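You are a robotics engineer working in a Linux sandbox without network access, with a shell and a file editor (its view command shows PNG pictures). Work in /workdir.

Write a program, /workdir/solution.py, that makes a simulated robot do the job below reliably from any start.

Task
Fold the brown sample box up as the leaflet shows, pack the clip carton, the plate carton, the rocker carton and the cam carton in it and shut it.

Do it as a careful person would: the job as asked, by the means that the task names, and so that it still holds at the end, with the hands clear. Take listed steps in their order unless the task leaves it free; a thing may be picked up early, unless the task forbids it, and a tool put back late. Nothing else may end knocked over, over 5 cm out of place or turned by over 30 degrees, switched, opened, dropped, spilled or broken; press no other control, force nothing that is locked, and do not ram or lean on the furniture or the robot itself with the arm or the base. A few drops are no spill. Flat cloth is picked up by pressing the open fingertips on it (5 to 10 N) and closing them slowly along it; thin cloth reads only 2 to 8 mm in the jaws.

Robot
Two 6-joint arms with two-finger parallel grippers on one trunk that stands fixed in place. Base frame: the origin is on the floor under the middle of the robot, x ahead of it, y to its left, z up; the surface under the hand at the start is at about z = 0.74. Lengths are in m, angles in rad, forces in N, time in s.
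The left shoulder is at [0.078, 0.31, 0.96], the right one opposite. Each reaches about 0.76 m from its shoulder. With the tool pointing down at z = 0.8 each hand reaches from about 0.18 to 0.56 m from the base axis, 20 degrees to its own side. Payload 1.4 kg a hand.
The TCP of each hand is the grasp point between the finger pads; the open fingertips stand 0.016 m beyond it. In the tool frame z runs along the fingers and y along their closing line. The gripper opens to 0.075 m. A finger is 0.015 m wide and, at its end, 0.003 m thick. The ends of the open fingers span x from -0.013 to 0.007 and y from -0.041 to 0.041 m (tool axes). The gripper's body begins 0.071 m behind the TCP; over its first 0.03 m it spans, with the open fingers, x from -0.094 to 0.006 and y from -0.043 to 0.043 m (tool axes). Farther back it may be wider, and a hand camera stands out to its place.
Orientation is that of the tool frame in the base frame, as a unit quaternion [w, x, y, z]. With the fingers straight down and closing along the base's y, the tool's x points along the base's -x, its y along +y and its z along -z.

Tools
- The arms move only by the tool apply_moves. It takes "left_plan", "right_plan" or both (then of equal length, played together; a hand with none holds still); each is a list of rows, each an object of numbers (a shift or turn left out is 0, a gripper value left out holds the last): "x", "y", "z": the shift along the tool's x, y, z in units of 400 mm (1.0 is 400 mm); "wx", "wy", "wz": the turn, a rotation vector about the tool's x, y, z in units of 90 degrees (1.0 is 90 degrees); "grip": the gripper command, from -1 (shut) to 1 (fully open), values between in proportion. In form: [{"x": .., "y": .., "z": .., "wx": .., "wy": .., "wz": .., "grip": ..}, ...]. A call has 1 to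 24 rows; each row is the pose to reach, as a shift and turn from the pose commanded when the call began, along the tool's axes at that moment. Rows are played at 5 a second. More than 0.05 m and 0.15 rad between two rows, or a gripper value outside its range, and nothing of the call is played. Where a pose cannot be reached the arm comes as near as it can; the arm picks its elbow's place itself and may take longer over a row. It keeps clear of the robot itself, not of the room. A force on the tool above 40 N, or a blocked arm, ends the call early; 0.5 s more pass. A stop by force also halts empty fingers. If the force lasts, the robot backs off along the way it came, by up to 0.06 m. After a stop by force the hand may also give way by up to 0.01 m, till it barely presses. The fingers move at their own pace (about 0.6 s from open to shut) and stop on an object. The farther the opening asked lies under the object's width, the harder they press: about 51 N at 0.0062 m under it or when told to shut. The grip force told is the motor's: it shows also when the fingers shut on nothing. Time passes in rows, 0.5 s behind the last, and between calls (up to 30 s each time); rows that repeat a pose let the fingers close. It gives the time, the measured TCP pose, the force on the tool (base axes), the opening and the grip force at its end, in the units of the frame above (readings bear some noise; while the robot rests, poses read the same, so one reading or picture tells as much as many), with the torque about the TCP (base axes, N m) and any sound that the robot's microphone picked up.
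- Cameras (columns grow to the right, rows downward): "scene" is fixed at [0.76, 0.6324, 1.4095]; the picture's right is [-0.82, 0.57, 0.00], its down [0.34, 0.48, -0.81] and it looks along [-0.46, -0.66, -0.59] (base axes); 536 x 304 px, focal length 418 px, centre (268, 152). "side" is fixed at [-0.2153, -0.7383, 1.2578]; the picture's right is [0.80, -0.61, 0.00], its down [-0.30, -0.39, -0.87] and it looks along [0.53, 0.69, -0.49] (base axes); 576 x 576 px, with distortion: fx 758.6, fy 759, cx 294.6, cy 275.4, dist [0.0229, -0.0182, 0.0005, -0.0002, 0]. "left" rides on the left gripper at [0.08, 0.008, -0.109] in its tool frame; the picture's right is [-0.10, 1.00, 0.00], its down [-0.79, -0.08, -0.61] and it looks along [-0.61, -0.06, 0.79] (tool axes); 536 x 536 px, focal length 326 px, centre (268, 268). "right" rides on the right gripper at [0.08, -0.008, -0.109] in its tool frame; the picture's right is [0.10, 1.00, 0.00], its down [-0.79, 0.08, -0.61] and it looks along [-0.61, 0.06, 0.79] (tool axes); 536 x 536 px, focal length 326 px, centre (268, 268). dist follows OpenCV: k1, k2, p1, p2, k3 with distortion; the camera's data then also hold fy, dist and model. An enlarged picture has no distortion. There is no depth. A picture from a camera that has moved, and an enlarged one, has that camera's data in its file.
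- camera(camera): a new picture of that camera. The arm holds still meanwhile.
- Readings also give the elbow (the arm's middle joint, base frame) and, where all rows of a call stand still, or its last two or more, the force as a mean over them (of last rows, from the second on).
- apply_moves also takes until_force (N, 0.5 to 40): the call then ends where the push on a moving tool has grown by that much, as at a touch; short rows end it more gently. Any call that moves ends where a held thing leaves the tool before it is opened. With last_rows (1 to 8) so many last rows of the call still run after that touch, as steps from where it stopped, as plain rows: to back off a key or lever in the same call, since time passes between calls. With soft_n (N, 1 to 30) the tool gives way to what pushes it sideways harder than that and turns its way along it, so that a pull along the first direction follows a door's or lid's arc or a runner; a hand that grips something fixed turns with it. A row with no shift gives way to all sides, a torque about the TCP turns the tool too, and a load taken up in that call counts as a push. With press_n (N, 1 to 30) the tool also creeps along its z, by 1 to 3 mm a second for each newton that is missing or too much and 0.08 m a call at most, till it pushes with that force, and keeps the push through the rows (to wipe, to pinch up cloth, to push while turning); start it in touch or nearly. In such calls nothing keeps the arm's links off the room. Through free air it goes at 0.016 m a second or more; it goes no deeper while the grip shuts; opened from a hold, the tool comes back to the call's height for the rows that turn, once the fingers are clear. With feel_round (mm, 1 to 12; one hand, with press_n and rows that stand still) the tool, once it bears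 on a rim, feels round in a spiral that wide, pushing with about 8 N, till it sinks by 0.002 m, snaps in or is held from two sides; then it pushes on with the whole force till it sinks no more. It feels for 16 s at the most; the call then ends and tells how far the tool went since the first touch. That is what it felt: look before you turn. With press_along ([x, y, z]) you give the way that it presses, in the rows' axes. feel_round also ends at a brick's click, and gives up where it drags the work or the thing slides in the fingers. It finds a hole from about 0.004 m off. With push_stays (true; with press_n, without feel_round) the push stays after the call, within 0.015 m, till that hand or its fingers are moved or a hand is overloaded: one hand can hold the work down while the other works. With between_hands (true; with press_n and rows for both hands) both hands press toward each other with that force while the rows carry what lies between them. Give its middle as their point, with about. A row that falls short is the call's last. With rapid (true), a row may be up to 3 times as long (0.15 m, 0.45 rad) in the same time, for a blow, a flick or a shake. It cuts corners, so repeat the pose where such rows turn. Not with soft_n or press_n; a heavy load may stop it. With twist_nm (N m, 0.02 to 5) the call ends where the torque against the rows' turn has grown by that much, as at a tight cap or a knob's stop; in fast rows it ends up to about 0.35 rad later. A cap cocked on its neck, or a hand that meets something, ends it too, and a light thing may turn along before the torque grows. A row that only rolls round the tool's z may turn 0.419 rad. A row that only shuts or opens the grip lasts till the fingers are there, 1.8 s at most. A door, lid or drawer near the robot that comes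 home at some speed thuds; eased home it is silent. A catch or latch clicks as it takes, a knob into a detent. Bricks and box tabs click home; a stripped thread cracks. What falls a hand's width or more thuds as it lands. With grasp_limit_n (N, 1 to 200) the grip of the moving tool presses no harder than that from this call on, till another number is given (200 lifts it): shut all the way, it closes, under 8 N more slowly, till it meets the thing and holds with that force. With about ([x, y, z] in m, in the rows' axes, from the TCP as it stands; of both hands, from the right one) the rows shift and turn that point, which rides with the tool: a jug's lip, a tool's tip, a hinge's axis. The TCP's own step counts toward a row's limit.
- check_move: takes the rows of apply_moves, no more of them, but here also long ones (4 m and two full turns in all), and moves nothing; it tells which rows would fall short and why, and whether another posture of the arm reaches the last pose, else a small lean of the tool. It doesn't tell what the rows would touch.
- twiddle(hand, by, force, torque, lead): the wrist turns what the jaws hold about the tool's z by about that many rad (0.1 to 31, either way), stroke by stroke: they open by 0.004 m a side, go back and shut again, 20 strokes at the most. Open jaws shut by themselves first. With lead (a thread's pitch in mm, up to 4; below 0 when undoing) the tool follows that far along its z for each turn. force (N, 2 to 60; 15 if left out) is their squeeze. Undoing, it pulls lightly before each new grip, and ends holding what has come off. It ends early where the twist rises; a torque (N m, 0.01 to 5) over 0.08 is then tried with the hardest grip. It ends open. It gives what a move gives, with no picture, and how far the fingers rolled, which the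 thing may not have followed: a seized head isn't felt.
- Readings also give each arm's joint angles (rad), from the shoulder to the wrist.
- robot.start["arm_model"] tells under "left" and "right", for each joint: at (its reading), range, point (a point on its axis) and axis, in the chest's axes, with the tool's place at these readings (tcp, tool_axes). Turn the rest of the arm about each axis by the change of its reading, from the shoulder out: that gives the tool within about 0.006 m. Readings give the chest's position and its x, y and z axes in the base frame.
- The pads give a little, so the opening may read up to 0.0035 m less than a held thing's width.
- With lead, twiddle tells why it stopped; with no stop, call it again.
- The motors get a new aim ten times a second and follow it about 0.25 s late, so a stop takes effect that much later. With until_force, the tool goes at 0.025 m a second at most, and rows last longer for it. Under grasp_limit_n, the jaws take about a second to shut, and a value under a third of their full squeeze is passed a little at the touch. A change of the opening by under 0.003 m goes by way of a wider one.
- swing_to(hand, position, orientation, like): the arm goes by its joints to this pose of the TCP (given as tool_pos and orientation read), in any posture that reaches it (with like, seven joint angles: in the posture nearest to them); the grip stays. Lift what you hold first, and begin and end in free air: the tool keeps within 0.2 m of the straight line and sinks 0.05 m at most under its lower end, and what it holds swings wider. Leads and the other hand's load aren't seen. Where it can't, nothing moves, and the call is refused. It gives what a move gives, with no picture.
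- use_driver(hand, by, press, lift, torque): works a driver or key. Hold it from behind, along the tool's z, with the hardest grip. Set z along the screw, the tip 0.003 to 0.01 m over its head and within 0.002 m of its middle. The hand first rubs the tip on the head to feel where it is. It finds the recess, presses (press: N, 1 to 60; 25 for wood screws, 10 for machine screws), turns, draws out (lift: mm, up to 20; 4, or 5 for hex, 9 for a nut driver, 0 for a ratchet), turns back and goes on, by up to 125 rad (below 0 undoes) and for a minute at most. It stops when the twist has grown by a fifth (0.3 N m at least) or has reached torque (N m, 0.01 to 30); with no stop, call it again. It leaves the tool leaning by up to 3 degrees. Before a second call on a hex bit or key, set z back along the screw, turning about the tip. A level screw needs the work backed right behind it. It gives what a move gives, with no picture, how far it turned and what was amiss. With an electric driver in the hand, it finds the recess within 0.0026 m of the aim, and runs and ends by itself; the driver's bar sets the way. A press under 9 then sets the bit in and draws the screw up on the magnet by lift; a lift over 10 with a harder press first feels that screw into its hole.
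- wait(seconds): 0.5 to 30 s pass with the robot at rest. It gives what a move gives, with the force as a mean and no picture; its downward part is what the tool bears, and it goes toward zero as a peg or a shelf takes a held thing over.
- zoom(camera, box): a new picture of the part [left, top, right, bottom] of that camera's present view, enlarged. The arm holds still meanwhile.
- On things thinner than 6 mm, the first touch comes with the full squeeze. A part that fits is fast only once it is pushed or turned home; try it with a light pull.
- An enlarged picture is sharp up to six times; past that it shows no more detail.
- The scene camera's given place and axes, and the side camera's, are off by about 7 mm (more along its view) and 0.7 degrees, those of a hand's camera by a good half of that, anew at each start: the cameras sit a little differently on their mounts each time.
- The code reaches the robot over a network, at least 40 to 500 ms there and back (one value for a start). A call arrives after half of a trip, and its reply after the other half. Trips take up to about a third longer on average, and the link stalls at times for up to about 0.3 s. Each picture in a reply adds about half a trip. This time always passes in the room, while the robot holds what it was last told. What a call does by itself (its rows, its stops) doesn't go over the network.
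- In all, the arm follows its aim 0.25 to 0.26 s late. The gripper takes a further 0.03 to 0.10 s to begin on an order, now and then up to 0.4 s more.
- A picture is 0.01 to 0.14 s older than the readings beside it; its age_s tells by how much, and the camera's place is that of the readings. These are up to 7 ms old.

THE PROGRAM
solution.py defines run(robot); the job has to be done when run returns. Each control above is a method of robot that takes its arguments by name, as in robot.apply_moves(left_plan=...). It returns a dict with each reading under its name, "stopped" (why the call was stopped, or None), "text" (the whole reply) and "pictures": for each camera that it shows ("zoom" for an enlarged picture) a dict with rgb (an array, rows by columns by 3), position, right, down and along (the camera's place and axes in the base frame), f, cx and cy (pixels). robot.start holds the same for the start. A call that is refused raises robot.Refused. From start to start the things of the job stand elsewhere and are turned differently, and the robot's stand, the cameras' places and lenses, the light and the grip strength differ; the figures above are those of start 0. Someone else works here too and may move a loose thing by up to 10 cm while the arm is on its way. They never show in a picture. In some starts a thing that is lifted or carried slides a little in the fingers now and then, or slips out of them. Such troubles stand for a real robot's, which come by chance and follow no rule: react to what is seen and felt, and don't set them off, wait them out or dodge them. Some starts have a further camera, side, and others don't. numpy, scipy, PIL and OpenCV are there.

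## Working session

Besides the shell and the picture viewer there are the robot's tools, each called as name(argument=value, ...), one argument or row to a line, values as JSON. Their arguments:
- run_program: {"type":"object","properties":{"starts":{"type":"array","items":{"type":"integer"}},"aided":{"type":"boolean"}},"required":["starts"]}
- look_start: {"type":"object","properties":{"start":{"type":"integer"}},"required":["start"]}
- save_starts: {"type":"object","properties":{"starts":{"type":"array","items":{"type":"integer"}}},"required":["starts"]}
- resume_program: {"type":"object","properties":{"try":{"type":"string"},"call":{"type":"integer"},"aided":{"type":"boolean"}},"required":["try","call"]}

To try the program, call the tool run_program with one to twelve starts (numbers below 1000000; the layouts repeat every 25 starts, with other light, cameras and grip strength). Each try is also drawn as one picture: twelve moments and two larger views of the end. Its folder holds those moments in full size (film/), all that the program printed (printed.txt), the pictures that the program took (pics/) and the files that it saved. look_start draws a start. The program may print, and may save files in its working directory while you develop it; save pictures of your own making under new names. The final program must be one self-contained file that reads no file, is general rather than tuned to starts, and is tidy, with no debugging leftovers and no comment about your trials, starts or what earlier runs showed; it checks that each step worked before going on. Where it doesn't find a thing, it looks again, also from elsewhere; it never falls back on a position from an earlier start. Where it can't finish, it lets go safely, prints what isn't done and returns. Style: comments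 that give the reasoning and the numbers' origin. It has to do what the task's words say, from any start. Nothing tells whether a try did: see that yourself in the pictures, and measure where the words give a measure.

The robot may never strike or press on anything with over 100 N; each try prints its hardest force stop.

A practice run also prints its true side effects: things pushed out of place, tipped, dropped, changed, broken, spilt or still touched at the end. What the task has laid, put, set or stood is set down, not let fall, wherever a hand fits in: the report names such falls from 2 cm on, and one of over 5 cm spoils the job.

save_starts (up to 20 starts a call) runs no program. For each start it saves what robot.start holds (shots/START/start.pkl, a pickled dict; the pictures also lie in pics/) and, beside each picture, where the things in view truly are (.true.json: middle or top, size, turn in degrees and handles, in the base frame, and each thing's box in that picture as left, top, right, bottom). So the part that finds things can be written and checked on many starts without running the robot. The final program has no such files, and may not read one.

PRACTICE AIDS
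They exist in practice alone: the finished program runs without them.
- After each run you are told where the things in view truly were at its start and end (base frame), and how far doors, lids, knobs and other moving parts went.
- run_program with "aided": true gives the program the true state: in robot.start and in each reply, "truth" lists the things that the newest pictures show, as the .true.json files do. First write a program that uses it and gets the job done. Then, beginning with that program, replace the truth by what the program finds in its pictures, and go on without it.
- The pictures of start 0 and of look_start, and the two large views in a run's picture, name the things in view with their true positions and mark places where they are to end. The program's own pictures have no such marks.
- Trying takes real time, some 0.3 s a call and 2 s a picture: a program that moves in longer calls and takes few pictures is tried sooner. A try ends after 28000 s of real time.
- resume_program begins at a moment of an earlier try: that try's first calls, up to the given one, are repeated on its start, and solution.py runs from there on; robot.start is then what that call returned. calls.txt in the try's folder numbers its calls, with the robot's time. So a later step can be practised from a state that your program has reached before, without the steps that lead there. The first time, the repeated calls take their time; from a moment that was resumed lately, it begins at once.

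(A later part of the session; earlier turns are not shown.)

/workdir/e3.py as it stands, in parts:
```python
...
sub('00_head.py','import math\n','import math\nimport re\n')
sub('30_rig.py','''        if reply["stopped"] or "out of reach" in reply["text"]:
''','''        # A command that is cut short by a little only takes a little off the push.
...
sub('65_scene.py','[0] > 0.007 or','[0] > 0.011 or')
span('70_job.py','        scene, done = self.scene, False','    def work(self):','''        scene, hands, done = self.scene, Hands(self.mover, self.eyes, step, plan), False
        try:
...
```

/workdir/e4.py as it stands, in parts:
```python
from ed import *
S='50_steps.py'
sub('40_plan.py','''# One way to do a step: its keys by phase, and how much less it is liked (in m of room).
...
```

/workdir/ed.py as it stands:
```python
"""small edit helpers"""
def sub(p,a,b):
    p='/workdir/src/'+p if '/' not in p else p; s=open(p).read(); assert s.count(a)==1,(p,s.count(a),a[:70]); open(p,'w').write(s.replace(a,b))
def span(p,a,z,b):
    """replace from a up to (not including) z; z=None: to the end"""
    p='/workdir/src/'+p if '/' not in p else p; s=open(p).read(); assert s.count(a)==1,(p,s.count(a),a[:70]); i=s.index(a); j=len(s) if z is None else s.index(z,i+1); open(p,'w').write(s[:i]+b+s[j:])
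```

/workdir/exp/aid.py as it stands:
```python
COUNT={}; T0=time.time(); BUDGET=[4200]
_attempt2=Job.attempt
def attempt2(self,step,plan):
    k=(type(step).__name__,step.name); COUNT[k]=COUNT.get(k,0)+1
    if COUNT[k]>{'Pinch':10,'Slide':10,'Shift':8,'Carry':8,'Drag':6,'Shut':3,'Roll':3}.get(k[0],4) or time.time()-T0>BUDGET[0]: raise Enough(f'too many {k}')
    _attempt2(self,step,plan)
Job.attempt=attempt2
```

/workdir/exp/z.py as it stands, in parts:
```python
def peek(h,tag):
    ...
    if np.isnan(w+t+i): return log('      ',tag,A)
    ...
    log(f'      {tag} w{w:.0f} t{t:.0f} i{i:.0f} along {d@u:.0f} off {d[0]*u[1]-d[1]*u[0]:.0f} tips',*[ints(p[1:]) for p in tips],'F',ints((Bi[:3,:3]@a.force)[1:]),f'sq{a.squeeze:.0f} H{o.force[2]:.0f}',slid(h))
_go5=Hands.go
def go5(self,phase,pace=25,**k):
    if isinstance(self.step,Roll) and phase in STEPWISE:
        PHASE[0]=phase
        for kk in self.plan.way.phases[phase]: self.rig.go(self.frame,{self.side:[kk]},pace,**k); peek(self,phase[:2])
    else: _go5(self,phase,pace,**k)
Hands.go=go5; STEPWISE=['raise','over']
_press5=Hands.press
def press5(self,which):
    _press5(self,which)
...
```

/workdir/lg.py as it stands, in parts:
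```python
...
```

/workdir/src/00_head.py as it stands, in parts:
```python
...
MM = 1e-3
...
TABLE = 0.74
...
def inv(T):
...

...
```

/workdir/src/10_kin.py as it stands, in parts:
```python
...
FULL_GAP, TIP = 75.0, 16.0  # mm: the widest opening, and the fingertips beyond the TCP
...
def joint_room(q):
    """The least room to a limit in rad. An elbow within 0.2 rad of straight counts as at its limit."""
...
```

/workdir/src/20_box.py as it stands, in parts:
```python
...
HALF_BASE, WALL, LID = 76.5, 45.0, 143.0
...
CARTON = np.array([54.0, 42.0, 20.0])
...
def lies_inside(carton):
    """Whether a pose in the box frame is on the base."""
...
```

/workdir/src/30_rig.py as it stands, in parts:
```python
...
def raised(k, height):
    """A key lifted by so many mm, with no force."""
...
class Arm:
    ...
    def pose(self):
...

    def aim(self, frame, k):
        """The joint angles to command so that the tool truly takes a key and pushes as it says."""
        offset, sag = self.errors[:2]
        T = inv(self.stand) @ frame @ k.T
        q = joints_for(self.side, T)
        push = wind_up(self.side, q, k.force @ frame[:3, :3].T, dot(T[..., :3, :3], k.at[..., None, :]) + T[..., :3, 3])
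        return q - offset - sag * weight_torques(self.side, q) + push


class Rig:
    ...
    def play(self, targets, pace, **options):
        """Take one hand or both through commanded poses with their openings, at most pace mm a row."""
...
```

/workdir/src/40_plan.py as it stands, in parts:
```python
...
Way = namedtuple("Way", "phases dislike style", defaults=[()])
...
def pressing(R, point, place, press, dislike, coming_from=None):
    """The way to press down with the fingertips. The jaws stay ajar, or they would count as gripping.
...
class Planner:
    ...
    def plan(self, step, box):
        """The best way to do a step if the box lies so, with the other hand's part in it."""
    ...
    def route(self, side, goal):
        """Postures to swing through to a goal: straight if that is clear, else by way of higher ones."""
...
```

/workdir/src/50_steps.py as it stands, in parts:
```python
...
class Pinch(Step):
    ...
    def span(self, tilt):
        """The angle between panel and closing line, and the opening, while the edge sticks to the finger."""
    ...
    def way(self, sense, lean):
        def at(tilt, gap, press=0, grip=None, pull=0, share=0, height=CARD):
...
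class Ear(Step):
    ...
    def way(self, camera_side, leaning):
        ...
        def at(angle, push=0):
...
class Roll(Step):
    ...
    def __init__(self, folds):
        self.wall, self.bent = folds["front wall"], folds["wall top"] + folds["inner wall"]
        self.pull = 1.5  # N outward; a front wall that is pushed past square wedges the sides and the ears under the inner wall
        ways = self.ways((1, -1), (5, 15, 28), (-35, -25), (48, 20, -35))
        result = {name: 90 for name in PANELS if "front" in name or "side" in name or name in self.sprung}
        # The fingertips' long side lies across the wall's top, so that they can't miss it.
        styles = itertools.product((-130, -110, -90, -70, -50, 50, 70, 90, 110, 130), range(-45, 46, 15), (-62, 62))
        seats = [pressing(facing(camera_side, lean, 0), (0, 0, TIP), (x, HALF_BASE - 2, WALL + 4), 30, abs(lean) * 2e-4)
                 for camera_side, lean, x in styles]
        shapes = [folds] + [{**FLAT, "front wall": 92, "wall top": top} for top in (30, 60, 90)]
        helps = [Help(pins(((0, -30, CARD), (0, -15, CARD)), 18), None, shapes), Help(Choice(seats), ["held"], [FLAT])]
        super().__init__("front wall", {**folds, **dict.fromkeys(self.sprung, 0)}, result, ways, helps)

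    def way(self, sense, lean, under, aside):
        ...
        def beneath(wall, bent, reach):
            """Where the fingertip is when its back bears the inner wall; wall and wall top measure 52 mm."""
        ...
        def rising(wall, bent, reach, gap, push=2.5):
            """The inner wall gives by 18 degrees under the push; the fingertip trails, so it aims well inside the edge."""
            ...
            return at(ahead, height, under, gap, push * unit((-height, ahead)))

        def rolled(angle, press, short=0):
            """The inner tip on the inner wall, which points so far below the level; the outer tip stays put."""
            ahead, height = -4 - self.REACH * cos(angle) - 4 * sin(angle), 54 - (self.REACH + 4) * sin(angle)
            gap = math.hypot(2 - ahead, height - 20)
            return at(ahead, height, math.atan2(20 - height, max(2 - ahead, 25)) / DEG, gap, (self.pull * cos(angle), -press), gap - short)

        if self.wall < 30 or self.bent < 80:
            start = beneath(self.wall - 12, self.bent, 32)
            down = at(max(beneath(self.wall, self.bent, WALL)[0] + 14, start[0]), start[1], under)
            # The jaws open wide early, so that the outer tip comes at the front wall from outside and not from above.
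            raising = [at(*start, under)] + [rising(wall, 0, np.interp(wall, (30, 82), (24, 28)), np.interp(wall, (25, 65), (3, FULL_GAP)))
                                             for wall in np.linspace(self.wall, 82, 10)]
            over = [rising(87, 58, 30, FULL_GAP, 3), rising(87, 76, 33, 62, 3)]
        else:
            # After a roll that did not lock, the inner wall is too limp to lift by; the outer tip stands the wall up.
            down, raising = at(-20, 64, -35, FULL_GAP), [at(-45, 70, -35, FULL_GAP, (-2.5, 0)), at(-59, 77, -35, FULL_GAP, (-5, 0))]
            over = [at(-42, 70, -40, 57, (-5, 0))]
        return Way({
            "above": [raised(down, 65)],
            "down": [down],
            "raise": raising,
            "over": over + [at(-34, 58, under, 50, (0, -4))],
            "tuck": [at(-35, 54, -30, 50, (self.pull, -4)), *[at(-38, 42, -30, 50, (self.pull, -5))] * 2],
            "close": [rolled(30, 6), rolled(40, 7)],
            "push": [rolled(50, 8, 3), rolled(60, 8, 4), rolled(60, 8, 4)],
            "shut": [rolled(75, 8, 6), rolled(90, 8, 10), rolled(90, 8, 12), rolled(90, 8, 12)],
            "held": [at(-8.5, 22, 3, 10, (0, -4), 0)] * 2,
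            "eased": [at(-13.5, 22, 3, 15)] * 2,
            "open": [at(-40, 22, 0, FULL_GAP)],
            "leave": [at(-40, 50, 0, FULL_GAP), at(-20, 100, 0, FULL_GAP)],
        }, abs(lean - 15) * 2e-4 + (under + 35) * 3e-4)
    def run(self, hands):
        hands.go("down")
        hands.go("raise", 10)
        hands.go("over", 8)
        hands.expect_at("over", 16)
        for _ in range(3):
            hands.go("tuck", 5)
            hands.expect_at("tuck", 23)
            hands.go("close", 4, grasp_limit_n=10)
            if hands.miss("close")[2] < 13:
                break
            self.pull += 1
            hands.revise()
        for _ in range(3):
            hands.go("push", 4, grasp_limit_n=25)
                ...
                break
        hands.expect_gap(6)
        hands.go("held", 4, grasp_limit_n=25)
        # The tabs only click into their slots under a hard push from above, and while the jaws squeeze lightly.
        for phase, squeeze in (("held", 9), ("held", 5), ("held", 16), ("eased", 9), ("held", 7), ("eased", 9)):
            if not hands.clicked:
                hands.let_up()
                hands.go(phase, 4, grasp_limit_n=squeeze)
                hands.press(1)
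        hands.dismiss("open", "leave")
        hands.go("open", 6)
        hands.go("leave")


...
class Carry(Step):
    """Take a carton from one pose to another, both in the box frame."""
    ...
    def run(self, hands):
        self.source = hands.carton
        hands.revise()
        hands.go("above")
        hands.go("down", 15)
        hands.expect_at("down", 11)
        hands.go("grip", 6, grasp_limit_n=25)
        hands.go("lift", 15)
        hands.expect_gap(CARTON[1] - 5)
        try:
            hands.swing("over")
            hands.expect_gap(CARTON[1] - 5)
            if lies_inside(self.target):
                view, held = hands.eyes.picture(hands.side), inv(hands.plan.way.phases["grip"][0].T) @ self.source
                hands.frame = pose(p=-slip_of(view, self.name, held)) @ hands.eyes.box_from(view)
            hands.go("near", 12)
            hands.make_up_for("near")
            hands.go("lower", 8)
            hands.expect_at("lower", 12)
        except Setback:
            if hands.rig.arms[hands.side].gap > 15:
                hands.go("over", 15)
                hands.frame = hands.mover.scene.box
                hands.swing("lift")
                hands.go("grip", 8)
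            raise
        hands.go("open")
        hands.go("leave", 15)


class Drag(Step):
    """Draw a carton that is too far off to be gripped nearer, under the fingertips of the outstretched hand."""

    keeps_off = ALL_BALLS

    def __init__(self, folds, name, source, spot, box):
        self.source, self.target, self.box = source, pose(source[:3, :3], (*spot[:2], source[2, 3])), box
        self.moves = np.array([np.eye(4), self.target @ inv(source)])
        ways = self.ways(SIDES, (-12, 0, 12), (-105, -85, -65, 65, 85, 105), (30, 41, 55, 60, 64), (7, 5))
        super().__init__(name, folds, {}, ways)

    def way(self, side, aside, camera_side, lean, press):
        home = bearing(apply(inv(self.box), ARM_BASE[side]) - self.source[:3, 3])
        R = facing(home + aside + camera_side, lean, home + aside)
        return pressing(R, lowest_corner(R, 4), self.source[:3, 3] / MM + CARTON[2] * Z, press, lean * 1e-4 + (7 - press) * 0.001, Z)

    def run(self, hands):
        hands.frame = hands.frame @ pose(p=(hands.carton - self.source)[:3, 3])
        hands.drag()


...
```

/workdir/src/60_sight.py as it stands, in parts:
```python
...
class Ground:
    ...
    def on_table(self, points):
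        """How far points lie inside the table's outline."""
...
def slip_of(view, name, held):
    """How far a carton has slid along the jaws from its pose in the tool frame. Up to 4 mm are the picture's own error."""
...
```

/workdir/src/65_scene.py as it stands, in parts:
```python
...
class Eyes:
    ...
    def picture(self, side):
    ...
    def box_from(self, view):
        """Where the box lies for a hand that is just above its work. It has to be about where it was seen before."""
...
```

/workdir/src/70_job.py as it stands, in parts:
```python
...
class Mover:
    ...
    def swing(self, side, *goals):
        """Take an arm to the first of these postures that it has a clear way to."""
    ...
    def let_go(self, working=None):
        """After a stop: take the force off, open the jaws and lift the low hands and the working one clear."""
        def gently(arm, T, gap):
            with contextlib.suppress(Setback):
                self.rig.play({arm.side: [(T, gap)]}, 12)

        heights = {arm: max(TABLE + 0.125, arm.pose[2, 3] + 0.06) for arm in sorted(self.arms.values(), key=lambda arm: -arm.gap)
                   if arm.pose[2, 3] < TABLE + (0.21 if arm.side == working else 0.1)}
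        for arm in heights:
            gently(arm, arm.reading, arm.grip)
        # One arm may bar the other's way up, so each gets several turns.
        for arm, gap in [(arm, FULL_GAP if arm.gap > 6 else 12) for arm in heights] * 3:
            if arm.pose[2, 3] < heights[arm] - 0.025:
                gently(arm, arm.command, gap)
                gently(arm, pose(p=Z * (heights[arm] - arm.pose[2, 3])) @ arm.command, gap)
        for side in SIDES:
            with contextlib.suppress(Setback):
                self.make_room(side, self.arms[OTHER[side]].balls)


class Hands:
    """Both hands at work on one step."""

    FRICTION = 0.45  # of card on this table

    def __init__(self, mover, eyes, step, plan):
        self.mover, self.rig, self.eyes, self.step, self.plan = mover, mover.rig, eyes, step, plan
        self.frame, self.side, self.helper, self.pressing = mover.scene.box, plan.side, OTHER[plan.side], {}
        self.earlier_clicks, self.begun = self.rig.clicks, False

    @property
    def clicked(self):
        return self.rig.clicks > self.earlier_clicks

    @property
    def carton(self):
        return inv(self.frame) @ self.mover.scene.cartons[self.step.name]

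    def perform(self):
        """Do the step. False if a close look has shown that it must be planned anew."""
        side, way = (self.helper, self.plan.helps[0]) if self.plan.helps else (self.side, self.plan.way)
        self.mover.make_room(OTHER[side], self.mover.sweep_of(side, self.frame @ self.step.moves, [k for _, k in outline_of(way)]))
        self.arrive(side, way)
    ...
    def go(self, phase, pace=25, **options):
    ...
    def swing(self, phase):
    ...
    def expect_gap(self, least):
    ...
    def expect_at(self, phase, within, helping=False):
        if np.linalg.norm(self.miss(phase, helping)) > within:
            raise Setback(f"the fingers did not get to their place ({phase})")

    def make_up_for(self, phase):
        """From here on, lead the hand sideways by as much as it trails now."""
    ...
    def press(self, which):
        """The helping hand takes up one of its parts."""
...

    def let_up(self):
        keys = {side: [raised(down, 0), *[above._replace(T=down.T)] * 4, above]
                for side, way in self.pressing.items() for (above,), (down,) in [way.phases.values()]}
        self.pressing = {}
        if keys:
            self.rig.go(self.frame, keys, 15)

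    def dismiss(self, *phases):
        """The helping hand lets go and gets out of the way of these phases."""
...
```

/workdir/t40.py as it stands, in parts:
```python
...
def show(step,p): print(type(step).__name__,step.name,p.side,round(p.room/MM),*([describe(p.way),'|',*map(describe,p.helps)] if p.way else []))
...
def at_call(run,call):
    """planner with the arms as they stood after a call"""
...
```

resume_program(
  try="073_start211",
  call=363,
  aided=true,
)

```text
start 211: the program ran to its end; ended at 838 s after 120 calls; force stops 0; side effects: none; picture: runs/075_start211/film.png
truly, at the start (base frame, m): brown sample box middle [0.326, -0.135, 0.741], turned 179.0 degrees; clip carton middle [0.424, 0.205, 0.75], turned -6.0 degrees; brown sample box inside top [0.326, -0.136, 0.743], turned 179.0 degrees; plate carton middle [0.568, 0.138, 0.75], turned 155.0 degrees; rocker carton middle [0.296, 0.133, 0.75], turned -175.0 degrees; cam carton middle [0.393, 0.101, 0.75], turned -72.0 degrees; rocker middle [0.405, 0.303, 0.747], turned -84.0 degrees; rocker middle [0.405, 0.359, 0.747], turned -94.0 degrees; dimmer knob middle [0.33, 0.35, 0.747], turned -90.0 degrees; cap nut middle [0.265, 0.35, 0.748], turned -90.0 degrees; rocker middle [0.405, 0.415, 0.747], turned -87.0 degrees; lamp lens middle [0.33, 0.41, 0.746], turned -90.0 degrees; earth bar middle [0.485, 0.375, 0.747], turned -86.0 degrees; brown sample box right front ear middle [0.228, -0.032, 0.741], turned to -0.0 degrees (shut 90.0, open 0.0); brown sample box right side middle [0.227, -0.133, 0.741], turned to 0.0 degrees (shut 90.0, open 0.0); brown sample box front wall middle [0.327, -0.035, 0.741], turned to -0.0 degrees (shut 90.0, open 0.0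)
truly, at the end (base frame, m): brown sample box middle [0.419, -0.09, 0.742], turned 160.0 degrees; clip carton middle [0.424, 0.205, 0.75], turned -6.0 degrees; brown sample box inside top [0.418, -0.092, 0.743], turned 160.0 degrees; plate carton middle [0.568, 0.138, 0.75], turned 155.0 degrees; rocker carton middle [0.296, 0.133, 0.75], turned -175.0 degrees; cam carton middle [0.316, 0.251, 0.75], turned 0.0 degrees; brown sample box right lid wing middle [0.268, -0.244, 0.742], turned to 0.2 degrees (shut 90.0, open 0.0); brown sample box right back ear middle [0.345, -0.14, 0.764], turned to 92.7 degrees (shut 90.0, open 0.0); brown sample box lid middle [0.352, -0.272, 0.741], turned to 0.0 degrees (shut 90.0, open 0.0); brown sample box back wall middle [0.385, -0.183, 0.742], turned to -0.0 degrees (shut 90.0, open 0.0); brown sample box right side middle [0.346, -0.064, 0.764], turned to 88.8 degrees (shut 90.0, open 0.0); brown sample box wall top middle [0.444, -0.021, 0.787], turned to 78.9 degrees (shut 90.0, open 0.0); brown sample box right front ear middle [0.398, -0.005, 0.765], turned to 89.6 degrees (shut 90.0, open 0.0); brown sample box inner wall middle [0.442, -0.025, 0.766], turned to 100.0 degrees (shut 90.0, open 0.0); brown sample box lid flap middle [0.322, -0.356, 0.742], turned to 0.0 degrees (shut 90.0, open 0.0); brown sample box front wall middle [0.445, -0.018, 0.764], turned to 89.5 degrees (shut 90.0, open 0.0)
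truly, parts that move: brown sample box right front ear turns from 90 (shut) to 0 (open) degrees: -0 at the start, -2.2 to 166.8 on the way, 89.6 at the end; brown sample box right side turns from 90 (shut) to 0 (open) degrees: 0 at the start, 0 to 136.2 on the way, 88.8 at the end; brown sample box front wall turns from 90 (shut) to 0 (open) degrees: -0 at the start, -0.2 to 92.8 on the way, 89.5 at the end; brown sample box inner wall turns from 90 (shut) to 0 (open) degrees: 0 at the start, -0.3 to 124.5 on the way, 100 at the end; brown sample box wall top turns from 90 (shut) to 0 (open) degrees: -0 at the start, -0.1 to 80.6 on the way, 78.9 at the end; brown sample box left back ear turns from 90 (shut) to 0 (open) degrees: 0 at the start, 0 to 172 on the way, 93 at the end; brown sample box back wall turns from 90 (shut) to 0 (open) degrees: -0 at the start, -0.1 to 0.3 on the way, -0 at the end; brown sample box left lid wing turns from 90 (shut) to 0 (open) degrees: 0 at the start, 0 to 0.4 on the way, 0.3 at the end
```

```bash
cd /workdir; python3 lg.py '07[45]_*' Roll | cut -c1-130
```

```text
===== runs/074_start223
#400 Roll front wall l17 cam -163 lean 44>133 x-49 | cam -140 lean 32>-90 x3 cam 129 lean 15>-0 x66 
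    down: err 2,2,3 gap 5/3 sq 0 F -2,1,2 
      ra w-0 t16 i1 along 37 off 11 tips 167,4 171,2 F 2,0 sq0 H16 
      ra w-0 t17 i2 along 36 off 9 tips 165,6 168,4 F 5,1 sq0 H15 
      ra w3 t28 i7 along 33 off 6 tips 157,23 161,21 F 4,-1 sq0 H14 
      ra w8 t37 i11 along 32 off 2 tips 146,38 150,35 F 3,-2 sq0 H16 
      ra w13 t39 i12 along 33 off 1 tips 140,47 145,43 F 3,-1 sq0 H16 
      ra w20 t42 i12 along 33 off -1 tips 130,56 149,42 F 3,-1 sq0 H14 
      ra w30 t41 i11 along 34 off -1 tips 120,65 152,42 F 1,-1 sq0 H15 
      ra w39 t42 i11 along 34 off -3 tips 108,71 153,38 F 2,0 sq0 H16 
      ra w50 t41 i11 along 37 off -3 tips 95,79 154,36 F 1,0 sq0 H15 
      ra w59 t39 i10 along 37 off -4 tips 83,81 142,38 F 2,-1 sq0 H16 
      ra w68 t39 i10 along 38 off -5 tips 70,82 129,39 F 3,1 sq0 H15 
      ov w83 t36 i9 along 38 off -5 tips 52,80 111,37 F 1,2 sq0 H15 
      ov w90 t36 i9 along 36 off -5 tips 43,74 93,37 F 1,2 sq1 H14 
      ov w94 t42 i11 along 25 off -6 tips 44,61 86,32 F -1,6 sq1 H14 
    tuck: err -1,3,9 gap 51/50 sq 2 F -2,1,8 
    close: err -2,-1,17 gap 39/37 sq 1 F -7,3,13 
    tuck: err 0,5,4 gap 50/50 sq 2 F -1,0,7 
    close: err -1,1,11 gap 39/37 sq 1 F -4,2,11 
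    push: err -1,-6,17 gap 30/27 sq 20 F -5,2,15 
    shut: err 0,-5,19 gap 8/12 sq 57 F -5,2,16 
    push: err -9,5,-18 gap 23/27 sq 1 F 0,-1,2 
    shut: err -8,-6,-5 gap 10/12 sq 53 F -6,7,9 
    held: err -5,-2,-17 gap 9/10 sq 22 F 3,-2,-2 
    held: err -6,-3,-16 gap 9/10 sq 13 F 0,-1,0 
      p30 w90 t69 i111 along 42 off 4 tips 66,7 75,7 F 0,-2 sq12 H26 box -3,0,0
      p35 w90 t72 i109 along 42 off 3 tips 66,7 75,7 F 0,-3 sq13 H30 box -3,0,0
      p39 w90 t74 i106 along 42 off 3 tips 67,7 76,7 F -1,-2 sq13 H32 box -4,1,0
    held: err -10,-2,-15 gap 9/10 sq 7 F 1,-1,0 
      p30 w90 t78 i102 along 41 off 2 tips 68,6 77,7 F 0,-1 sq8 H26 box -4,2,0
  NOTE heard: click, click
      p35 w90 t80 i101 along 41 off 2 tips 68,6 77,7 F 0,-2 sq8 H31 box -4,2,0
    open: err -2,1,-3 gap 75/75 sq 0 F 4,-2,0 
    leave: err -1,0,-5 gap 75/75 sq 0 F -1,0,-2 
    look 2: [0.0, 0.0] [0.8 0.5 0.1] [(89, (0.6)), (90, (0.0)), (90, (0.0))]
  => 373,-177,-29 {front wall: 89, wall top: 90, inner wall: 90, Lside: 90, Lfront ear: 90, Rside: 89, Rfront ear: 90}
===== runs/075_start211
#403 Roll front wall l8 cam -163 lean 44>133 x-21 | cam -137 lean 32>-60 x6 cam 109 lean 15>-0 x66 
    down: err 2,-1,3 gap 5/3 sq 0 F 0,0,1 
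      ra w-0 t8 i14 along 35 off 9 tips 164,7 168,4 F 1,1 sq0 H17 
      ra w-0 t8 i14 along 33 off 9 tips 163,6 166,3 F 4,0 sq0 H17 
      ra w3 t15 i24 along 31 off 5 tips 154,23 158,20 F 3,0 sq0 H18 
      ra w12 t19 i28 along 30 off 1 tips 143,39 147,37 F 2,-2 sq0 H18 
      ra w17 t20 i29 along 30 off -0 tips 137,46 143,42 F 3,-2 sq0 H18 
      ra w25 t21 i29 along 30 off -1 tips 129,55 148,42 F 2,-2 sq0 H17 
      ra w36 t20 i28 along 30 off -0 tips 120,64 152,41 F 2,-2 sq0 H18 
      ra w45 t19 i28 along 31 off -0 tips 110,70 156,37 F 2,0 sq0 H18 
      ra w57 t18 i27 along 32 off -1 tips 95,77 154,34 F 2,0 sq0 H17 
      ra w67 t18 i25 along 33 off -1 tips 83,81 142,38 F 2,0 sq0 H18 
      ra w76 t16 i24 along 35 off -1 tips 72,83 131,40 F 2,0 sq0 H18 
      ov w90 t16 i24 along 35 off -1 tips 51,79 110,36 F 2,1 sq0 H18 
      ov w93 t21 i29 along 33 off -1 tips 45,72 96,35 F 4,3 sq0 H18 
      ov w93 t30 i36 along 29 off -1 tips 43,62 85,32 F 1,4 sq2 H16 
    tuck: err -1,4,10 gap 51/50 sq 1 F -3,3,10 
    close: err 0,1,20 gap 39/37 sq 0 F -5,4,15 
    tuck: err 2,6,1 gap 50/50 sq 2 F 0,0,6 
    close: err 2,0,5 gap 37/37 sq 5 F 0,0,7 
    push: err 2,-1,10 gap 29/27 sq 20 F 0,-1,11 
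    shut: err 0,-2,12 gap 12/12 sq 48 F 0,0,12 
    held: err 2,-1,4 gap 9/10 sq 23 F 0,-1,6 
    held: err 3,-1,5 gap 9/10 sq 12 F 0,0,7 
      p30 w90 t65 i115 along 24 off 2 tips 68,26 77,26 F 0,2 sq13 H28 
  NOTE heard: click, click
      p35 w90 t80 i100 along 23 off 4 tips 65,24 75,25 F -1,4 sq11 H33 
    open: err -2,0,-3 gap 75/75 sq 0 F 1,-2,0 
    leave: err -1,0,-4 gap 75/75 sq 0 F 1,0,-1 
    look 2: [0.0, 0.0] [0.8 0.5 0.1] [(90, (0.5)), (90, (0.0)), (90, (0.0))]
  => 341,-156,-20 {front wall: 90, wall top: 90, inner wall: 90, Lside: 90, Lfront ear: 90, Rside: 87, Rfront ear: 90}
```

```bash
cd /workdir && for r in 203 208 218 219 222; do grep -B6 "SETBACK.*force on" runs/073_start$r/log.txt | grep -v "look\|=>\|NOTE\|leave\|near\|open" | cut -c1-62 | tr '\n' '|' | sed 's/  */ /g; s/|--|/\n/g; s/|#/\n#/g; s/stopped in //g; s/ (Rhand)[^|]*//g' ; echo; done | cut -c1-250; for r in 203 217 220 222; do python3 lg.py 073_start$r 'Carry|Drag' 'down|lift|lower' | grep -v "^  NOTE stopped" | tr '\n' '|' | sed 's/  */ /g; s/|#/\n#/g; s/ sq [0-9]*//g; s/the fingers did not get to their place//g' | grep -B1 -A1 SETB | cut -c1-260; done
```

```text
#94 Pinch Rside r37 cam -90 lean 0>-180 x-86 | | press: err -3,-1,-4 gap 75/75 sq 0 F 1,0,20 | grip: err 0,-1,-4 gap 68/70 sq 12 F -4,1,22 | lift: err 0,-1,-5 gap 55/58 sq 5 F -1,-3,20 
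#124 Pinch Rside r33 cam -90 lean 8>-90 x-65 | | press: err -3,-3,-5 gap 75/75 sq 0 F 1,-2,19 | grip: err 4,-3,-5 gap 60/70 sq 0 F -1,0,19 | lift: err 9,-3,-8 gap 44/62 sq 0 F 0,0,18 | SETBACK fold row 17|
box 446,-186,-16 {plate: 541,133,110, rocker: 373,137,19, cam:
#82 Pinch Rside r40 cam -90 lean 2>-180 x-90 | | press: err -3,1,-5 gap 75/75 sq 0 F 1,2,19 | grip: err -2,1,-4 gap 68/70 sq 15 F -3,0,18 | SETBACK lift row 6|
#172 Pinch Rside r40 cam -90 lean 0>-180 x-63 | | press: err -2,0,-2 gap 75/75 sq 0 F 0,-1,21 | grip: err 5,1,-2 gap 59/70 sq 0 F -2,2,20 | lift: err 9,1,-5 gap 45/63 sq 0 F -1,2,22 | SETBACK fold row 18| | press: err 1,1,-2 gap 75/75 sq 0 F 0,2,22 |
#162 Pinch Rside r50 cam -90 lean 0>-180 x-62 | | press: err -3,-1,-6 gap 75/75 sq 0 F -1,2,20 | grip: err 3,0,-5 gap 54/64 sq 0 F -4,2,19 | SETBACK lift row 6| | press: err -3,-3,-6 gap 75/75 sq 0 F 0,-1,19 | grip: err 3,-3,-6 gap 56/66 sq 0 F -3,2,
#266 Pinch Lside r39 cam -90 lean 0>-180 x68 | | press: err 0,1,-8 gap 75/75 sq 0 F -1,0,18 | grip: err -7,2,-8 gap 60/70 sq 1 F 2,2,16 | lift: err -12,2,-12 gap 40/59 sq 0 F 0,1,16 | SETBACK fold row 17| | press: err 0,0,-8 gap 75/75 sq 0 F -1,-1,18
===== runs/073_start203
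#236 Carry plate l22 cam -175 lean 15>-175 x-191 | to 540,295,0| down: err 0,1,4 gap 62/62 F 0,1,0 | lift: err -2,-1,-4 gap 0/42 F 0,-1,-1 | SETBACK lift the plate is not in the jaws| => 438,101,124 {}
#253 Carry plate l24 cam -175 lean 30>-175 x-162 | to 540,295,0| down: err 3,0,4 gap 62/62 F 0,0,2 | lift: err -2,-2,-4 gap 41/42 F 0,0,-2 | lower: err 0,-2,2 gap 41/42 F -2,-3,4 | => 540,295,0 {}
#61 Carry plate r15 cam -68 lean 30>-68 x22 | to 285,-410,0| down: err 0,1,5 gap 74/74 F 0,0,1 | lift: err -1,-4,-8 gap 54/54 F 0,2,-1 | lower: err -4,-2,-1 gap 54/54 F 0,0,0 | => 284,-401,1 {}
#252 Carry plate r10 cam -22 lean 0>-180 x221 | to 510,-245,-45| down: err 1,2,3 gap 75/74 F 0,-1,0 | lift: err -1,-2,-3 gap 53/54 F -1,0,-3 | SETBACK grip stopped (Rhand): the held thing Lthe tool; the commanded pose is now the measured| => 461,-303,-54 {}
#279 Carry plate r17 cam -164 lean 30>-164 x179 | to 510,-245,-45| down: err 0,1,3 gap 62/62 F 0,1,0 | lift: err 0,-4,-4 gap 41/42 F 0,2,-2 | lower: err 1,-4,2 gap 41/42 F -1,-1,2 | => 504,-244,-45 {}
--
#869 Carry rocker l44 cam 176 lean 30>176 x-34 | to 476,-70,-33| down: err 1,0,3 gap 62/62 F 0,1,2 | lift: err -1,-1,-5 gap 41/42 F 0,1,-2 | lower: err -2,-2,3 gap 41/42 F -2,-1,5 | => 478,-71,-33 {}
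#989 Carry cam l12 cam 91 lean 45>91 x-32 | to 348,-28,8| down: err 4,-6,9 gap 66/66 F 1,0,2 | SETBACK down  (down)| => 347,-39,10 {lid flap: 31, Lback ear: 91}
#1022 Carry rocker r29 cam -178 lean 0>-180 x44 | to 407,-18,9| down: err 2,1,23 gap 54/54 F -2,-1,8 | SETBACK down  (down)| => 420,-9,13 {}
#1051 Carry rocker l36 cam -177 lean 0>-180 x45 | to 408,-14,11| down: err 0,-3,12 gap 53/54 F -4,4,3 | SETBACK down  (down)| => 420,-5,16 {}
#1081 Carry rocker r35 cam -176 lean 15>-176 x42 | to 408,-10,12| down: err 1,-1,8 gap 54/54 F -1,0,3 | lift: err -2,-3,-6 gap 41/42 F -5,-2,-1 | lower: err -1,-1,2 gap 41/42 F 1,0,5 | => 407,-9,12 {}
#68 Carry plate l22 cam -106 lean 15>-106 x26 | to 525,280,0| down: err 1,2,4 gap 62/62 F 0,0,0 | lift: err -1,0,-5 gap 41/42 F 0,0,-2 | lower: err -3,-2,1 gap 41/42 F 0,0,3 | => 521,282,2 {}
#83 Carry cam r13 cam -60 lean 45>-60 x-28 | to 300,-410,-45| down: err 0,1,4 gap 74/74 F 0,-1,0 | lift: err 1,-3,-9 gap 52/54 F 0,-1,-2 | SETBACK over no clear way for the Rarm| => 301,-410,-44 {}
#477 Carry plate l19 cam -57 lean 15>-57 x-82 | to 570,325,0| REPLAN| => 520,281,-1 {}
--
#757 Carry plate l16 cam -113 lean 30>-113 x-216 | to 535,45,-67| down: err -1,1,3 gap 62/62 F 0,-1,0 | lift: err -2,-2,-7 gap 42/42 F -1,0,0 | lower: err -2,-2,3 gap 42/42 F 1,2,4 | => 534,48,115 {Lback ear: 98}
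#777 Carry cam r10 cam -160 lean 0>-180 x365 | to 450,-110,-45| SETBACK approach no clear way for the Rarm| => 301,-411,-44 {Rback ear: 84} TRUE {Lback ear: 94}
#791 Carry cam r10 cam -157 lean 30>-157 x357 | to 450,-110,-45| down: err 0,2,1 gap 62/62 F 0,0,2 | lift: err -2,-2,-3 gap 41/42 F 0,0,-2 | lower: err -1,-3,-1 gap 41/42 F 1,0,3 | => 447,-110,136 {} TRUE {Lback ear: 94}
#824 Carry clip r9 cam -110 lean 45>-110 x174 | to 395,-44,-29| down: err 1,1,6 gap 62/62 F 0,-1,0 | lift: err -2,-4,-9 gap 41/42 F 0,0,-2 | lower: err -1,-1,4 gap 41/42 F -1,-3,4 | => 407,-58,-29 {front wall: 91}
#848 Carry clip r35 cam -179 lean 0>-180 x48 | to 395,-46,-29| down: err 1,3,12 gap 54/54 F 0,2,4 | SETBACK down  (down)| => 407,-62,-31 {} TRUE {Lback ear: 86}
#867 Carry clip r36 cam -179 lean 0>-180 x48 | to 394,-52,-32| down: err 1,2,13 gap 54/54 F -2,-3,5 | SETBACK down  (down)| => 404,-64,-34 {} TRUE {Lback ear: 85}
#886 Carry clip r35 cam 1 lean 0>-180 x47 | to 391,-56,-35| down: err -1,2,3 gap 55/54 F 1,1,1 | lift: err -1,-2,-6 gap 41/42 F 0,-1,0 | lower: err -1,-3,-1 gap 41/42 F 0,0,2 | => 394,-57,-35 {Lback ear: 89}
--
#928 Carry plate r34 cam -4 lean 0>-180 x16 | to 427,-7,-35| down: err -1,2,3 gap 54/54 F 0,0,1 | lift: err 0,-2,-4 gap 41/42 F -1,0,-1 | lower: err -2,-2,-2 gap 41/42 F 0,2,2 | => 426,-9,-35 {}
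#958 Carry rocker l26 cam -154 lean 30>-154 x-47 | to 341,-17,-35| down: err 2,0,2 gap 62/62 F -1,0,2 | lift: err -1,0,-5 gap 0/42 F -2,-1,-1 | SETBACK lift the rocker is not in the jaws| => 446,195,0 {}
#1003 Carry rocker l18 cam -145 lean 0>-180 x-70 | to 341,-17,-35| down: err 1,1,3 gap 62/62 F -1,0,2 | lift: err -4,0,-4 gap 41/42 F -3,-1,-1 | lower: err 1,-1,1 gap 41/42 F -2,0,3 | => 337,-13,-36 {Rback ear: 94}
```

```bash
cd /workdir && sed -n '/^class Planner/,$p' src/40_plan.py; cat t40.py | head -30
```

```text
class Planner:
    """Chooses among ways by the room that they leave to the joints' limits and to all that is in the way."""

    def __init__(self, arms, scene):
        self.arms, self.scene = arms, scene
        self.tried = []  # a step that has to be repeated is done in another way than before, if a good one is left

    def static_room(self, side, centres):
        hand, r = centres[..., :-5, :], RADII[:-5]
        own = np.linalg.norm(hand[..., None, :] - centres[..., None, -2:, :], axis=-1).min(-1) - RADII[-1]
        stand = block_distance(hand, ARM_BASE[side] - 0.1 * Z, ARM_BASE[side] + 0.02 * Z) - 0.065
        room = np.minimum.reduce([own, stand, block_distance(hand, *BEAM), self.scene.ground.distance(hand)]) - r
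        return np.minimum(room.min(-1), (hand[..., 2] - r - TABLE - 0.01)[..., BEHIND_FINGERS].min(-1))

    def rate(self, choice, side, step, box, shapes, part):
        """Those ways that one hand can take. Only this part of its balls has to keep off the box."""
        arm, frames = self.arms[side], box @ step.moves
        T = frames[:, None] @ choice.keys.T[:, None]  # by way, frame and key
        q = joints_for(side, T)
        limits = joint_room(q - arm.errors[0])
        fit = np.flatnonzero(limits.min((1, 2)) > 0)
        if not len(fit):
            return Rated([], [], [], [], [])
        T, keys = T[fit], Key(*(field[fit] for field in choice.keys))
        aims, gaps = np.stack([arm.aim(frame, keys) for frame in frames], 1), keys.gap[:, None]
        centres, aimed = balls(side, q[fit], gaps), balls(side, aims, gaps)
        boxes = frames if step.name == "box" else [box] * len(frames)
        local = np.stack([apply(inv(B), centres[:, i, :, part]) for i, B in enumerate(boxes)], 1)
        tips = centres[..., (0, len(FINGER_BALLS)), :]
        rooms = [ROOM_PER_RAD * np.minimum(limits[fit], joint_room(aims)),
                 self.static_room(side, centres),
                 # The robot holds back from itself by the commanded pose, so that one needs room too.
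                 block_distance(aimed, *BEAM) - RADII - 0.005,
                 # An arm that is aimed too far from where it stands counts as blocked.
                 0.05 + 0.004 * np.linalg.norm(keys.force, axis=-1).max(1)[:, None, None]
                 - np.linalg.norm((chain(side, aims)[2] - T)[..., :3, 3], axis=-1),
                 3 * (np.min([box_distance(local, folds) for folds in shapes], 0) - RADII[part]),  # the box's place is known best
                 np.where(tips[..., 2] < TABLE + 0.012, self.scene.ground.on_table(tips) - 0.005, 1)]
        rooms = np.array([room.reshape(len(fit), -1).min(1) for room in rooms])
        repeats = [self.tried.count((step.name, side, choice.ways[i].style)) for i in fit]
        cost = tightness(rooms).sum(0) + choice.dislike[fit] + 0.006 * np.array(repeats)
        for name, carton in self.scene.cartons.items():
            if name != step.name:
                cost += np.clip(0.006 - carton_distance(centres, RADII, carton).min((1, 2, 3)), 0, 0.015)
        order = [i for i in np.argsort(cost) if rooms[:, i].min() > 0]
        return Rated([choice.ways[i] for i in fit[order]], cost[order], rooms.min(0)[order], centres[order], aimed[order])

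    def card_clears(self, step, box):
        """Whether the panels that a step raises get past the beam, which the flat blank may lie under."""
        points = [np.vstack(folded(box, folds)) for h in step.helps for folds in h.shapes[1:]]
        return all(block_distance(own, *BEAM).min() > 0.012 for own in points)

    def plan(self, step, box):
        """The best way to do a step if the box lies so, with the other hand's part in it."""
        best = NO_PLAN
        for side in SIDES if self.card_clears(step, box) else ():
            own = self.rate(step.choice, side, step, box, [step.folds], step.keeps_off)
            helpers = [self.rate(h.choice, OTHER[side], step, box, h.shapes, h.keeps_off) for h in step.helps if own.ways]
            if not all(rated.ways for rated in helpers):
                continue
            for way, cost, room, centres, aimed in zip(*own):
                if cost + sum(rated.cost[0] for rated in helpers) > best.cost - 0.001:
                    break
                chosen = []
                for h, rated in zip(step.helps, helpers):
                    meanwhile = [h.phases is None or phase in h.phases for phase, _ in outline_of(way)]
                    keys = slice(None if h.phases else -1, None)  # it may come or go in the middle of the step
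                    gaps = np.min([between(theirs[:, i, keys], c[meanwhile]) - margin
                                   for ours, theirs, margin in ((centres, rated.balls, 0.003), (aimed, rated.aimed, SELF_MARGIN))
                                   for i, c in enumerate(ours)], 0)
                    i = np.argmin(rated.cost + tightness(gaps))
                    cost, room = cost + rated.cost[i] + tightness(gaps[i]), min(room, rated.room[i], gaps[i])
                    chosen.append(rated.ways[i])
                if room > 0 and cost < best.cost:
                    best = Plan(cost, room, side, way, chosen)
        return best

    def free_room(self, side, q, gap, alone=False):
        """The room of an arm that is to touch nothing; alone, if the other arm will make way."""
        centres = balls(side, q, gap)
        box = box_distance(apply(inv(self.scene.box), centres), self.scene.folds) - RADII
        above = (centres[..., 2] - RADII).min(-1) - TABLE - 0.03
        room = np.minimum.reduce([self.static_room(side, centres), box.min(-1), above])
        return room if alone else np.minimum(room, between(centres, self.arms[OTHER[side]].balls))

    def rests(self, side):
        """Postures high above the table, from the middle to the arm's own side."""
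        s = 1 if side == "left" else -1
        poses = [pose(facing(180 + s * turn, lean), ARM_BASE[side] + reach * heading(s * turn) + height * Z)
                 for turn in (-35, -10, 15, 38, 60) for reach, height, lean in ((0.27, 0.0, 8), (0.36, 0.08, 25))]
        return joints_for(side, np.array(poses))

    def route(self, side, goal):
        """Postures to swing through to a goal: straight if that is clear, else by way of higher ones."""
        arm = self.arms[side]
        start = arm.q

        def shifted(q, shift):
            return joints_for(side, pose(p=shift) @ chain(side, q)[2])

        def postures(*stops):
            return np.vstack([stops[0]] + [np.linspace(a, b, 3 + int(np.abs(b - a).max() / 0.1)) for a, b in zip(stops, stops[1:])])

        def room(*stops):
            return self.free_room(side, postures(*stops), arm.gap).min()

        def is_clear(stops, growth):
            """Only near its ends may a route be as tight as they are: the room asked for grows with the distance from them."""
            q = postures(*stops)
            rooms, places = self.free_room(side, q, arm.gap), chain(side, q)[2][:, :3, 3]
            asked = (rooms[[0, -1]] - 0.003 + growth * cdist(places, places[[0, -1]])).min(1)
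            return all(joint_room(q) > 0.02 for q in stops[1:-1]) and (rooms >= np.minimum(asked, 0.015 + growth / 5)).all()

        def way_out(q):
            """Short straight moves from a tight place toward more room."""
            stops = [q]
            while len(stops) < 4 and room(stops[-1]) < 0.03:
                tries = [shifted(stops[-1], 0.04 * unit(v)) for v in itertools.product((-1, 0, 1), (-1, 0, 1), (0.3, 1.5))]
                tries = [q for q in tries if joint_room(q) > 0.02 and room(stops[-1], q) > room(stops[-1]) - 0.001]
                if not tries:
                    break
                stops.append(max(tries, key=room))
            return stops

        for ends, growth in ((lambda q: [q], 0.1), (way_out, 0.1), (way_out, 0)):
            out, back = ends(start), ends(goal)[::-1]
            a, b = out[-1], back[0]
            middles = [[]]
            for height in (0.05, 0.1, 0.16):
                middles += [[shifted((a + b) / 2, height * Z)], [shifted(a, height * Z), shifted(b, height * Z)]]
            for rest in sorted(self.rests(side), key=lambda q: abs(2 * q[0] - a[0] - b[0])):
                middles += [[rest], [np.r_[rest[:5], a[5]], np.r_[rest[:5], b[5]]]]
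            for middle in middles:
                if is_clear([a, *middle, b], growth):
                    return out[1:] + middle + back
        return None


"""t40.py run call: plan the next fold from the state at that call"""
from off import *
import time
def load(run,call):
    for r in records(run):
        if r['kind']=='start': arms={h:Arm(h,r['start']) for h in SIDES}
        if r['kind']=='cal':
            [arms[h].set_errors(r['errors'][h]) for h in SIDES]; g=Ground.__new__(Ground); vars(g).update(r['ground'] if 'wall' in r['ground'] else vars(ground_of(run)))
        if r.get('call',1e9)<=call: S=r
        if r.get('call',0)>call: break
    s=Scene(); s.ground,s.box,s.folds,s.cartons=g,S['box'],S['folds'],S['cartons']; return Planner(arms,s)
def describe(w):
    R=list(w.phases.values())[1][0].T; return f'cam {bearing(R[:,0]):.0f} lean {math.acos(-R[2,2]*.99999)/DEG:.0f}>{bearing(-R[:,2]):.0f} x{R[0,3]/MM:.0f} y{R[1,3]/MM:.0f}'
def show(step,p): print(type(step).__name__,step.name,p.side,round(p.room/MM),*([describe(p.way),'|',*map(describe,p.helps)] if p.way else []))
if __name__=='__main__':
  for a in sys.argv[1:]:
    run,call=a.split(':'); P=load(run,int(call)); step=next_fold(P.scene.folds,dict.fromkeys(FLAT,3)); t=time.time(); p=P.plan(step,P.scene.box); show(step,p)
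    for side,w in [(p.side,p.way)]+[(OTHER[p.side],h) for h in p.helps] if p.way else []:
        print('   ',max((round(np.linalg.norm((chain(side,P.arms[side].aim(P.scene.box,k))[2]-P.scene.box@k.T)[:3,3])/MM),round(np.linalg.norm(k.force)),ph) for ph,k in outline_of(w)),end='')
    print()
def at_call(run,call):
    """planner with the arms as they stood after a call"""
    import re,json
    P=load(run,call)
    for blk in re.split(r'\n(?=\d+ [a-z_]+ )',open(f'runs/{run}/texts.txt').read()):
        if int(blk.split()[0])<=call and 'joint angles' in blk: d={l.split(':')[0]:json.loads(l.split(':')[1]) for l in blk.split('\n') if l.startswith(('left_','right_'))}
    for a in P.arms.values(): a.read(d)
    return P
```

```bash
cd /workdir && cat > e_tmp.py <<'E'
from ed import *
sub('50_steps.py','''        self.pull = 1.5  # N outward; a front wall that is pushed past square wedges the sides and the ears under the inner wall
''','''        self.fresh = self.wall < 30 or self.bent < 80  # else it has been rolled before, and did not lock
        # N outward: a front wall that is pushed past square wedges the sides and the ears under the inner wall.
        self.pull = 1.5 if self.fresh else -3
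''')
span('50_steps.py','        if self.wall < 30 or self.bent < 80:\n','            "tuck": [at(-35','''        if self.fresh:
            start = beneath(self.wall - 12, self.bent, 32)
            down = at(max(beneath(self.wall, self.bent, WALL)[0] + 14, start[0]), start[1], under)
            # The jaws open wide early, so that the outer tip comes at the front wall from outside and not from above.
            raising = [at(*start, under)] + [rising(wall, 0, 21, np.interp(wall, (25, 65), (3, FULL_GAP)))
                                             for wall in np.linspace(self.wall, 82, 10)]
            over = [rising(87, 58, 26, FULL_GAP, 3), rising(87, 76, 31, 62, 3), at(-34, 58, under, 50, (0, -4))]
        else:
            # The inner wall is now too limp to lift by, so the outer tip stands the wall up.
            down, raising = at(-20, 64, -35, FULL_GAP), [at(-45, 70, -35, FULL_GAP, (-2.5, 0)), at(-59, 77, -35, FULL_GAP, (-5, 0))]
            over = [at(-34, 66, -40, 48, (-5, 0)), at(-29, 50, -35, 39, (-4, -2))]
        return Way({
            "above": [raised(down, 65)],
            "down": [down],
            "raise": raising,
            "over": over,
''')
sub('50_steps.py','''        hands.expect_at("over", 16)
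        for _ in range(3):
''','''        hands.expect_at("over", 18)
        for _ in range(3 * self.fresh):
''')
sub('50_steps.py','''                hands.press(1)
        hands.dismiss("open", "leave")''','''                hands.press(1)
            if not hands.clicked:
                hands.press_harder()
        hands.dismiss("open", "leave")''')
sub('70_job.py','''    def let_up(self):
''','''    def press_harder(self):
        """The helping hand goes on to 36 N, a little short of what the robot would stop it at."""
        (down,), force = self.pressing[self.helper].phases["down"], np.linalg.norm(self.rig.arms[self.helper].force)
        self.rig.go(self.frame, {self.helper: [down._replace(force=down.force - np.clip(36 - force, 0, 11) * Z)] * 3}, 4)

    def let_up(self):
''')
span('50_steps.py','''        try:
            hands.swing("over")''','class Drag','''        try:
            hands.swing("over")
            self.set_down(hands)
        except Setback:
            if hands.rig.arms[hands.side].holds_carton:
                hands.frame = hands.mover.scene.box
                hands.swing("lift")
                hands.go("grip", 8)
            raise
        hands.go("open")
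        hands.go("leave", 15)

    def set_down(self, hands):
        hands.expect_gap(CARTON[1] - 5)
        if lies_inside(self.target):
            view, held = hands.eyes.picture(hands.side), inv(hands.plan.way.phases["grip"][0].T) @ self.source
            hands.frame = pose(p=-slip_of(view, self.name, held)) @ hands.eyes.box_from(view)
        try:
            hands.go("near", 12)
            hands.make_up_for("near")
            hands.go("lower", 8)
            hands.expect_at("lower", 12)
        except Setback:
            hands.go("over", 15)
            raise


''')
sub('30_rig.py','''    def aim(self, frame, k):''','''    @property
    def holds_carton(self):
        return self.gap > CARTON[1] - 5 and self.squeeze > 10

    def aim(self, frame, k):''')
sub('70_job.py','''        def gently(arm, T, gap):
            with contextlib.suppress(Setback):
                self.rig.play({arm.side: [(T, gap)]}, 12)

''','''        def gently(arm, T, gap, **options):
            with contextlib.suppress(Setback):
                self.rig.play({arm.side: [(T, gap)]}, 12, **options)

        for arm in self.arms.values():
            if arm.holds_carton:
                gently(arm, pose(p=Z * (TABLE + CARTON[2] * MM - arm.pose[2, 3])) @ arm.command, 0, until_force=8)
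''')
sub('70_job.py','"""After a stop: take the force off, open','"""After a stop: set a carton down, take the force off, open')
sub('40_plan.py','''            for middle in middles:
''','''            if not growth:
                middles += [[q] for q in np.random.default_rng(0).normal((a + b) / 2, 0.5, (150, 6)) if joint_room(q) > 0.02]
            for middle in middles:
''')
E
python3 e_tmp.py; grep -n "^CARTON" src/*.py; cat > t72.py <<'E'
from t40 import *
P=at_call('073_start220',778); s=P.scene; Bi=inv(s.box)
st=Carry(s.folds,'cam carton',Bi@s.cartons['cam carton'],Bi@on_table(.45,-.11,-45)); p=P.plan(st,s.box); show(st,p)
t=time.time(); g=P.arms[p.side].aim(s.box,p.way.phases['above'][0]); print(P.arms[p.side].q,g,P.route(p.side,g),time.time()-t)
P=at_call('073_start220',83); s=P.scene; Bi=inv(s.box)
st=Carry(s.folds,'cam carton',Bi@s.cartons['cam carton'],Bi@on_table(.3,-.41,-45)); p=P.plan(st,s.box); show(st,p); a=P.arms[p.side]; a.q=a.aim(s.box,p.way.phases['lift'][0]); a.gap=52
t=time.time(); g=a.aim(s.box,p.way.phases['over'][0]); print(a.q,g,P.route(p.side,g),time.time()-t)
E
python3 t72.py
```

```text
src/20_box.py:114:CARTON = np.array([54.0, 42.0, 20.0])
src/20_box.py:117:CARTON_CORNERS = slab(np.array([(1, 1), (1, -1), (-1, -1), (-1, 1)]) * CARTON[:2] / 2, 0, CARTON[2]).reshape(-1, 3)
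src/60_sight.py:293:CARTON_COLOURS = {
Carry cam carton right 10 cam -160 lean 0>-180 x365 y-370 |
[-0.262  0.042  1.852  1.112 -0.004  0.005] [-0.471  0.323  2.066  0.788  0.027  0.33 ] [array([-0.663,  0.033,  1.857,  1.113, -0.   , -0.   ]), array([-0.471,  0.323,  2.066,  0.788,  0.027,  0.33 ])] 0.05824589729309082
Carry cam carton right 13 cam -60 lean 45>-60 x-28 y250 |
[ 0.798  0.977  1.097  0.368 -0.351 -0.388] [-0.756  0.14   2.378  0.625 -0.755 -1.552] [array([ 0.745,  0.846,  1.291,  0.321, -0.385, -0.432]), array([-0.404, -0.44 ,  1.297,  1.288,  0.08 , -1.166]), array([-0.756,  0.14 ,  2.378,  0.625, -0.755, -1.552])] 0.7735426425933838
```

```bash
cd /workdir && cat > e_tmp.py <<'E'
from ed import *
sub('30_rig.py','return self.gap > CARTON[1] - 5 and self.squeeze > 10','return self.grip < 1 and self.gap > CARTON[1] - 5')
span('exp/z.py','_go5=Hands.go',None,'''_go5=Hands.go
def go5(self,phase,pace=25,**k):
    _go5(self,phase,pace,**k)
    if isinstance(self.step,Roll) and phase in('raise','over'): peek(self,phase[:2])
Hands.go=go5
_harder=Hands.press_harder
def harder(self): peek(self,'p'); _harder(self); peek(self,'P')
Hands.press_harder=harder
''')
E
python3 e_tmp.py; ./mk.sh src/*.py exp/dev.py exp/aid.py exp/x.py exp/z.py
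```

```text
(no output)
```

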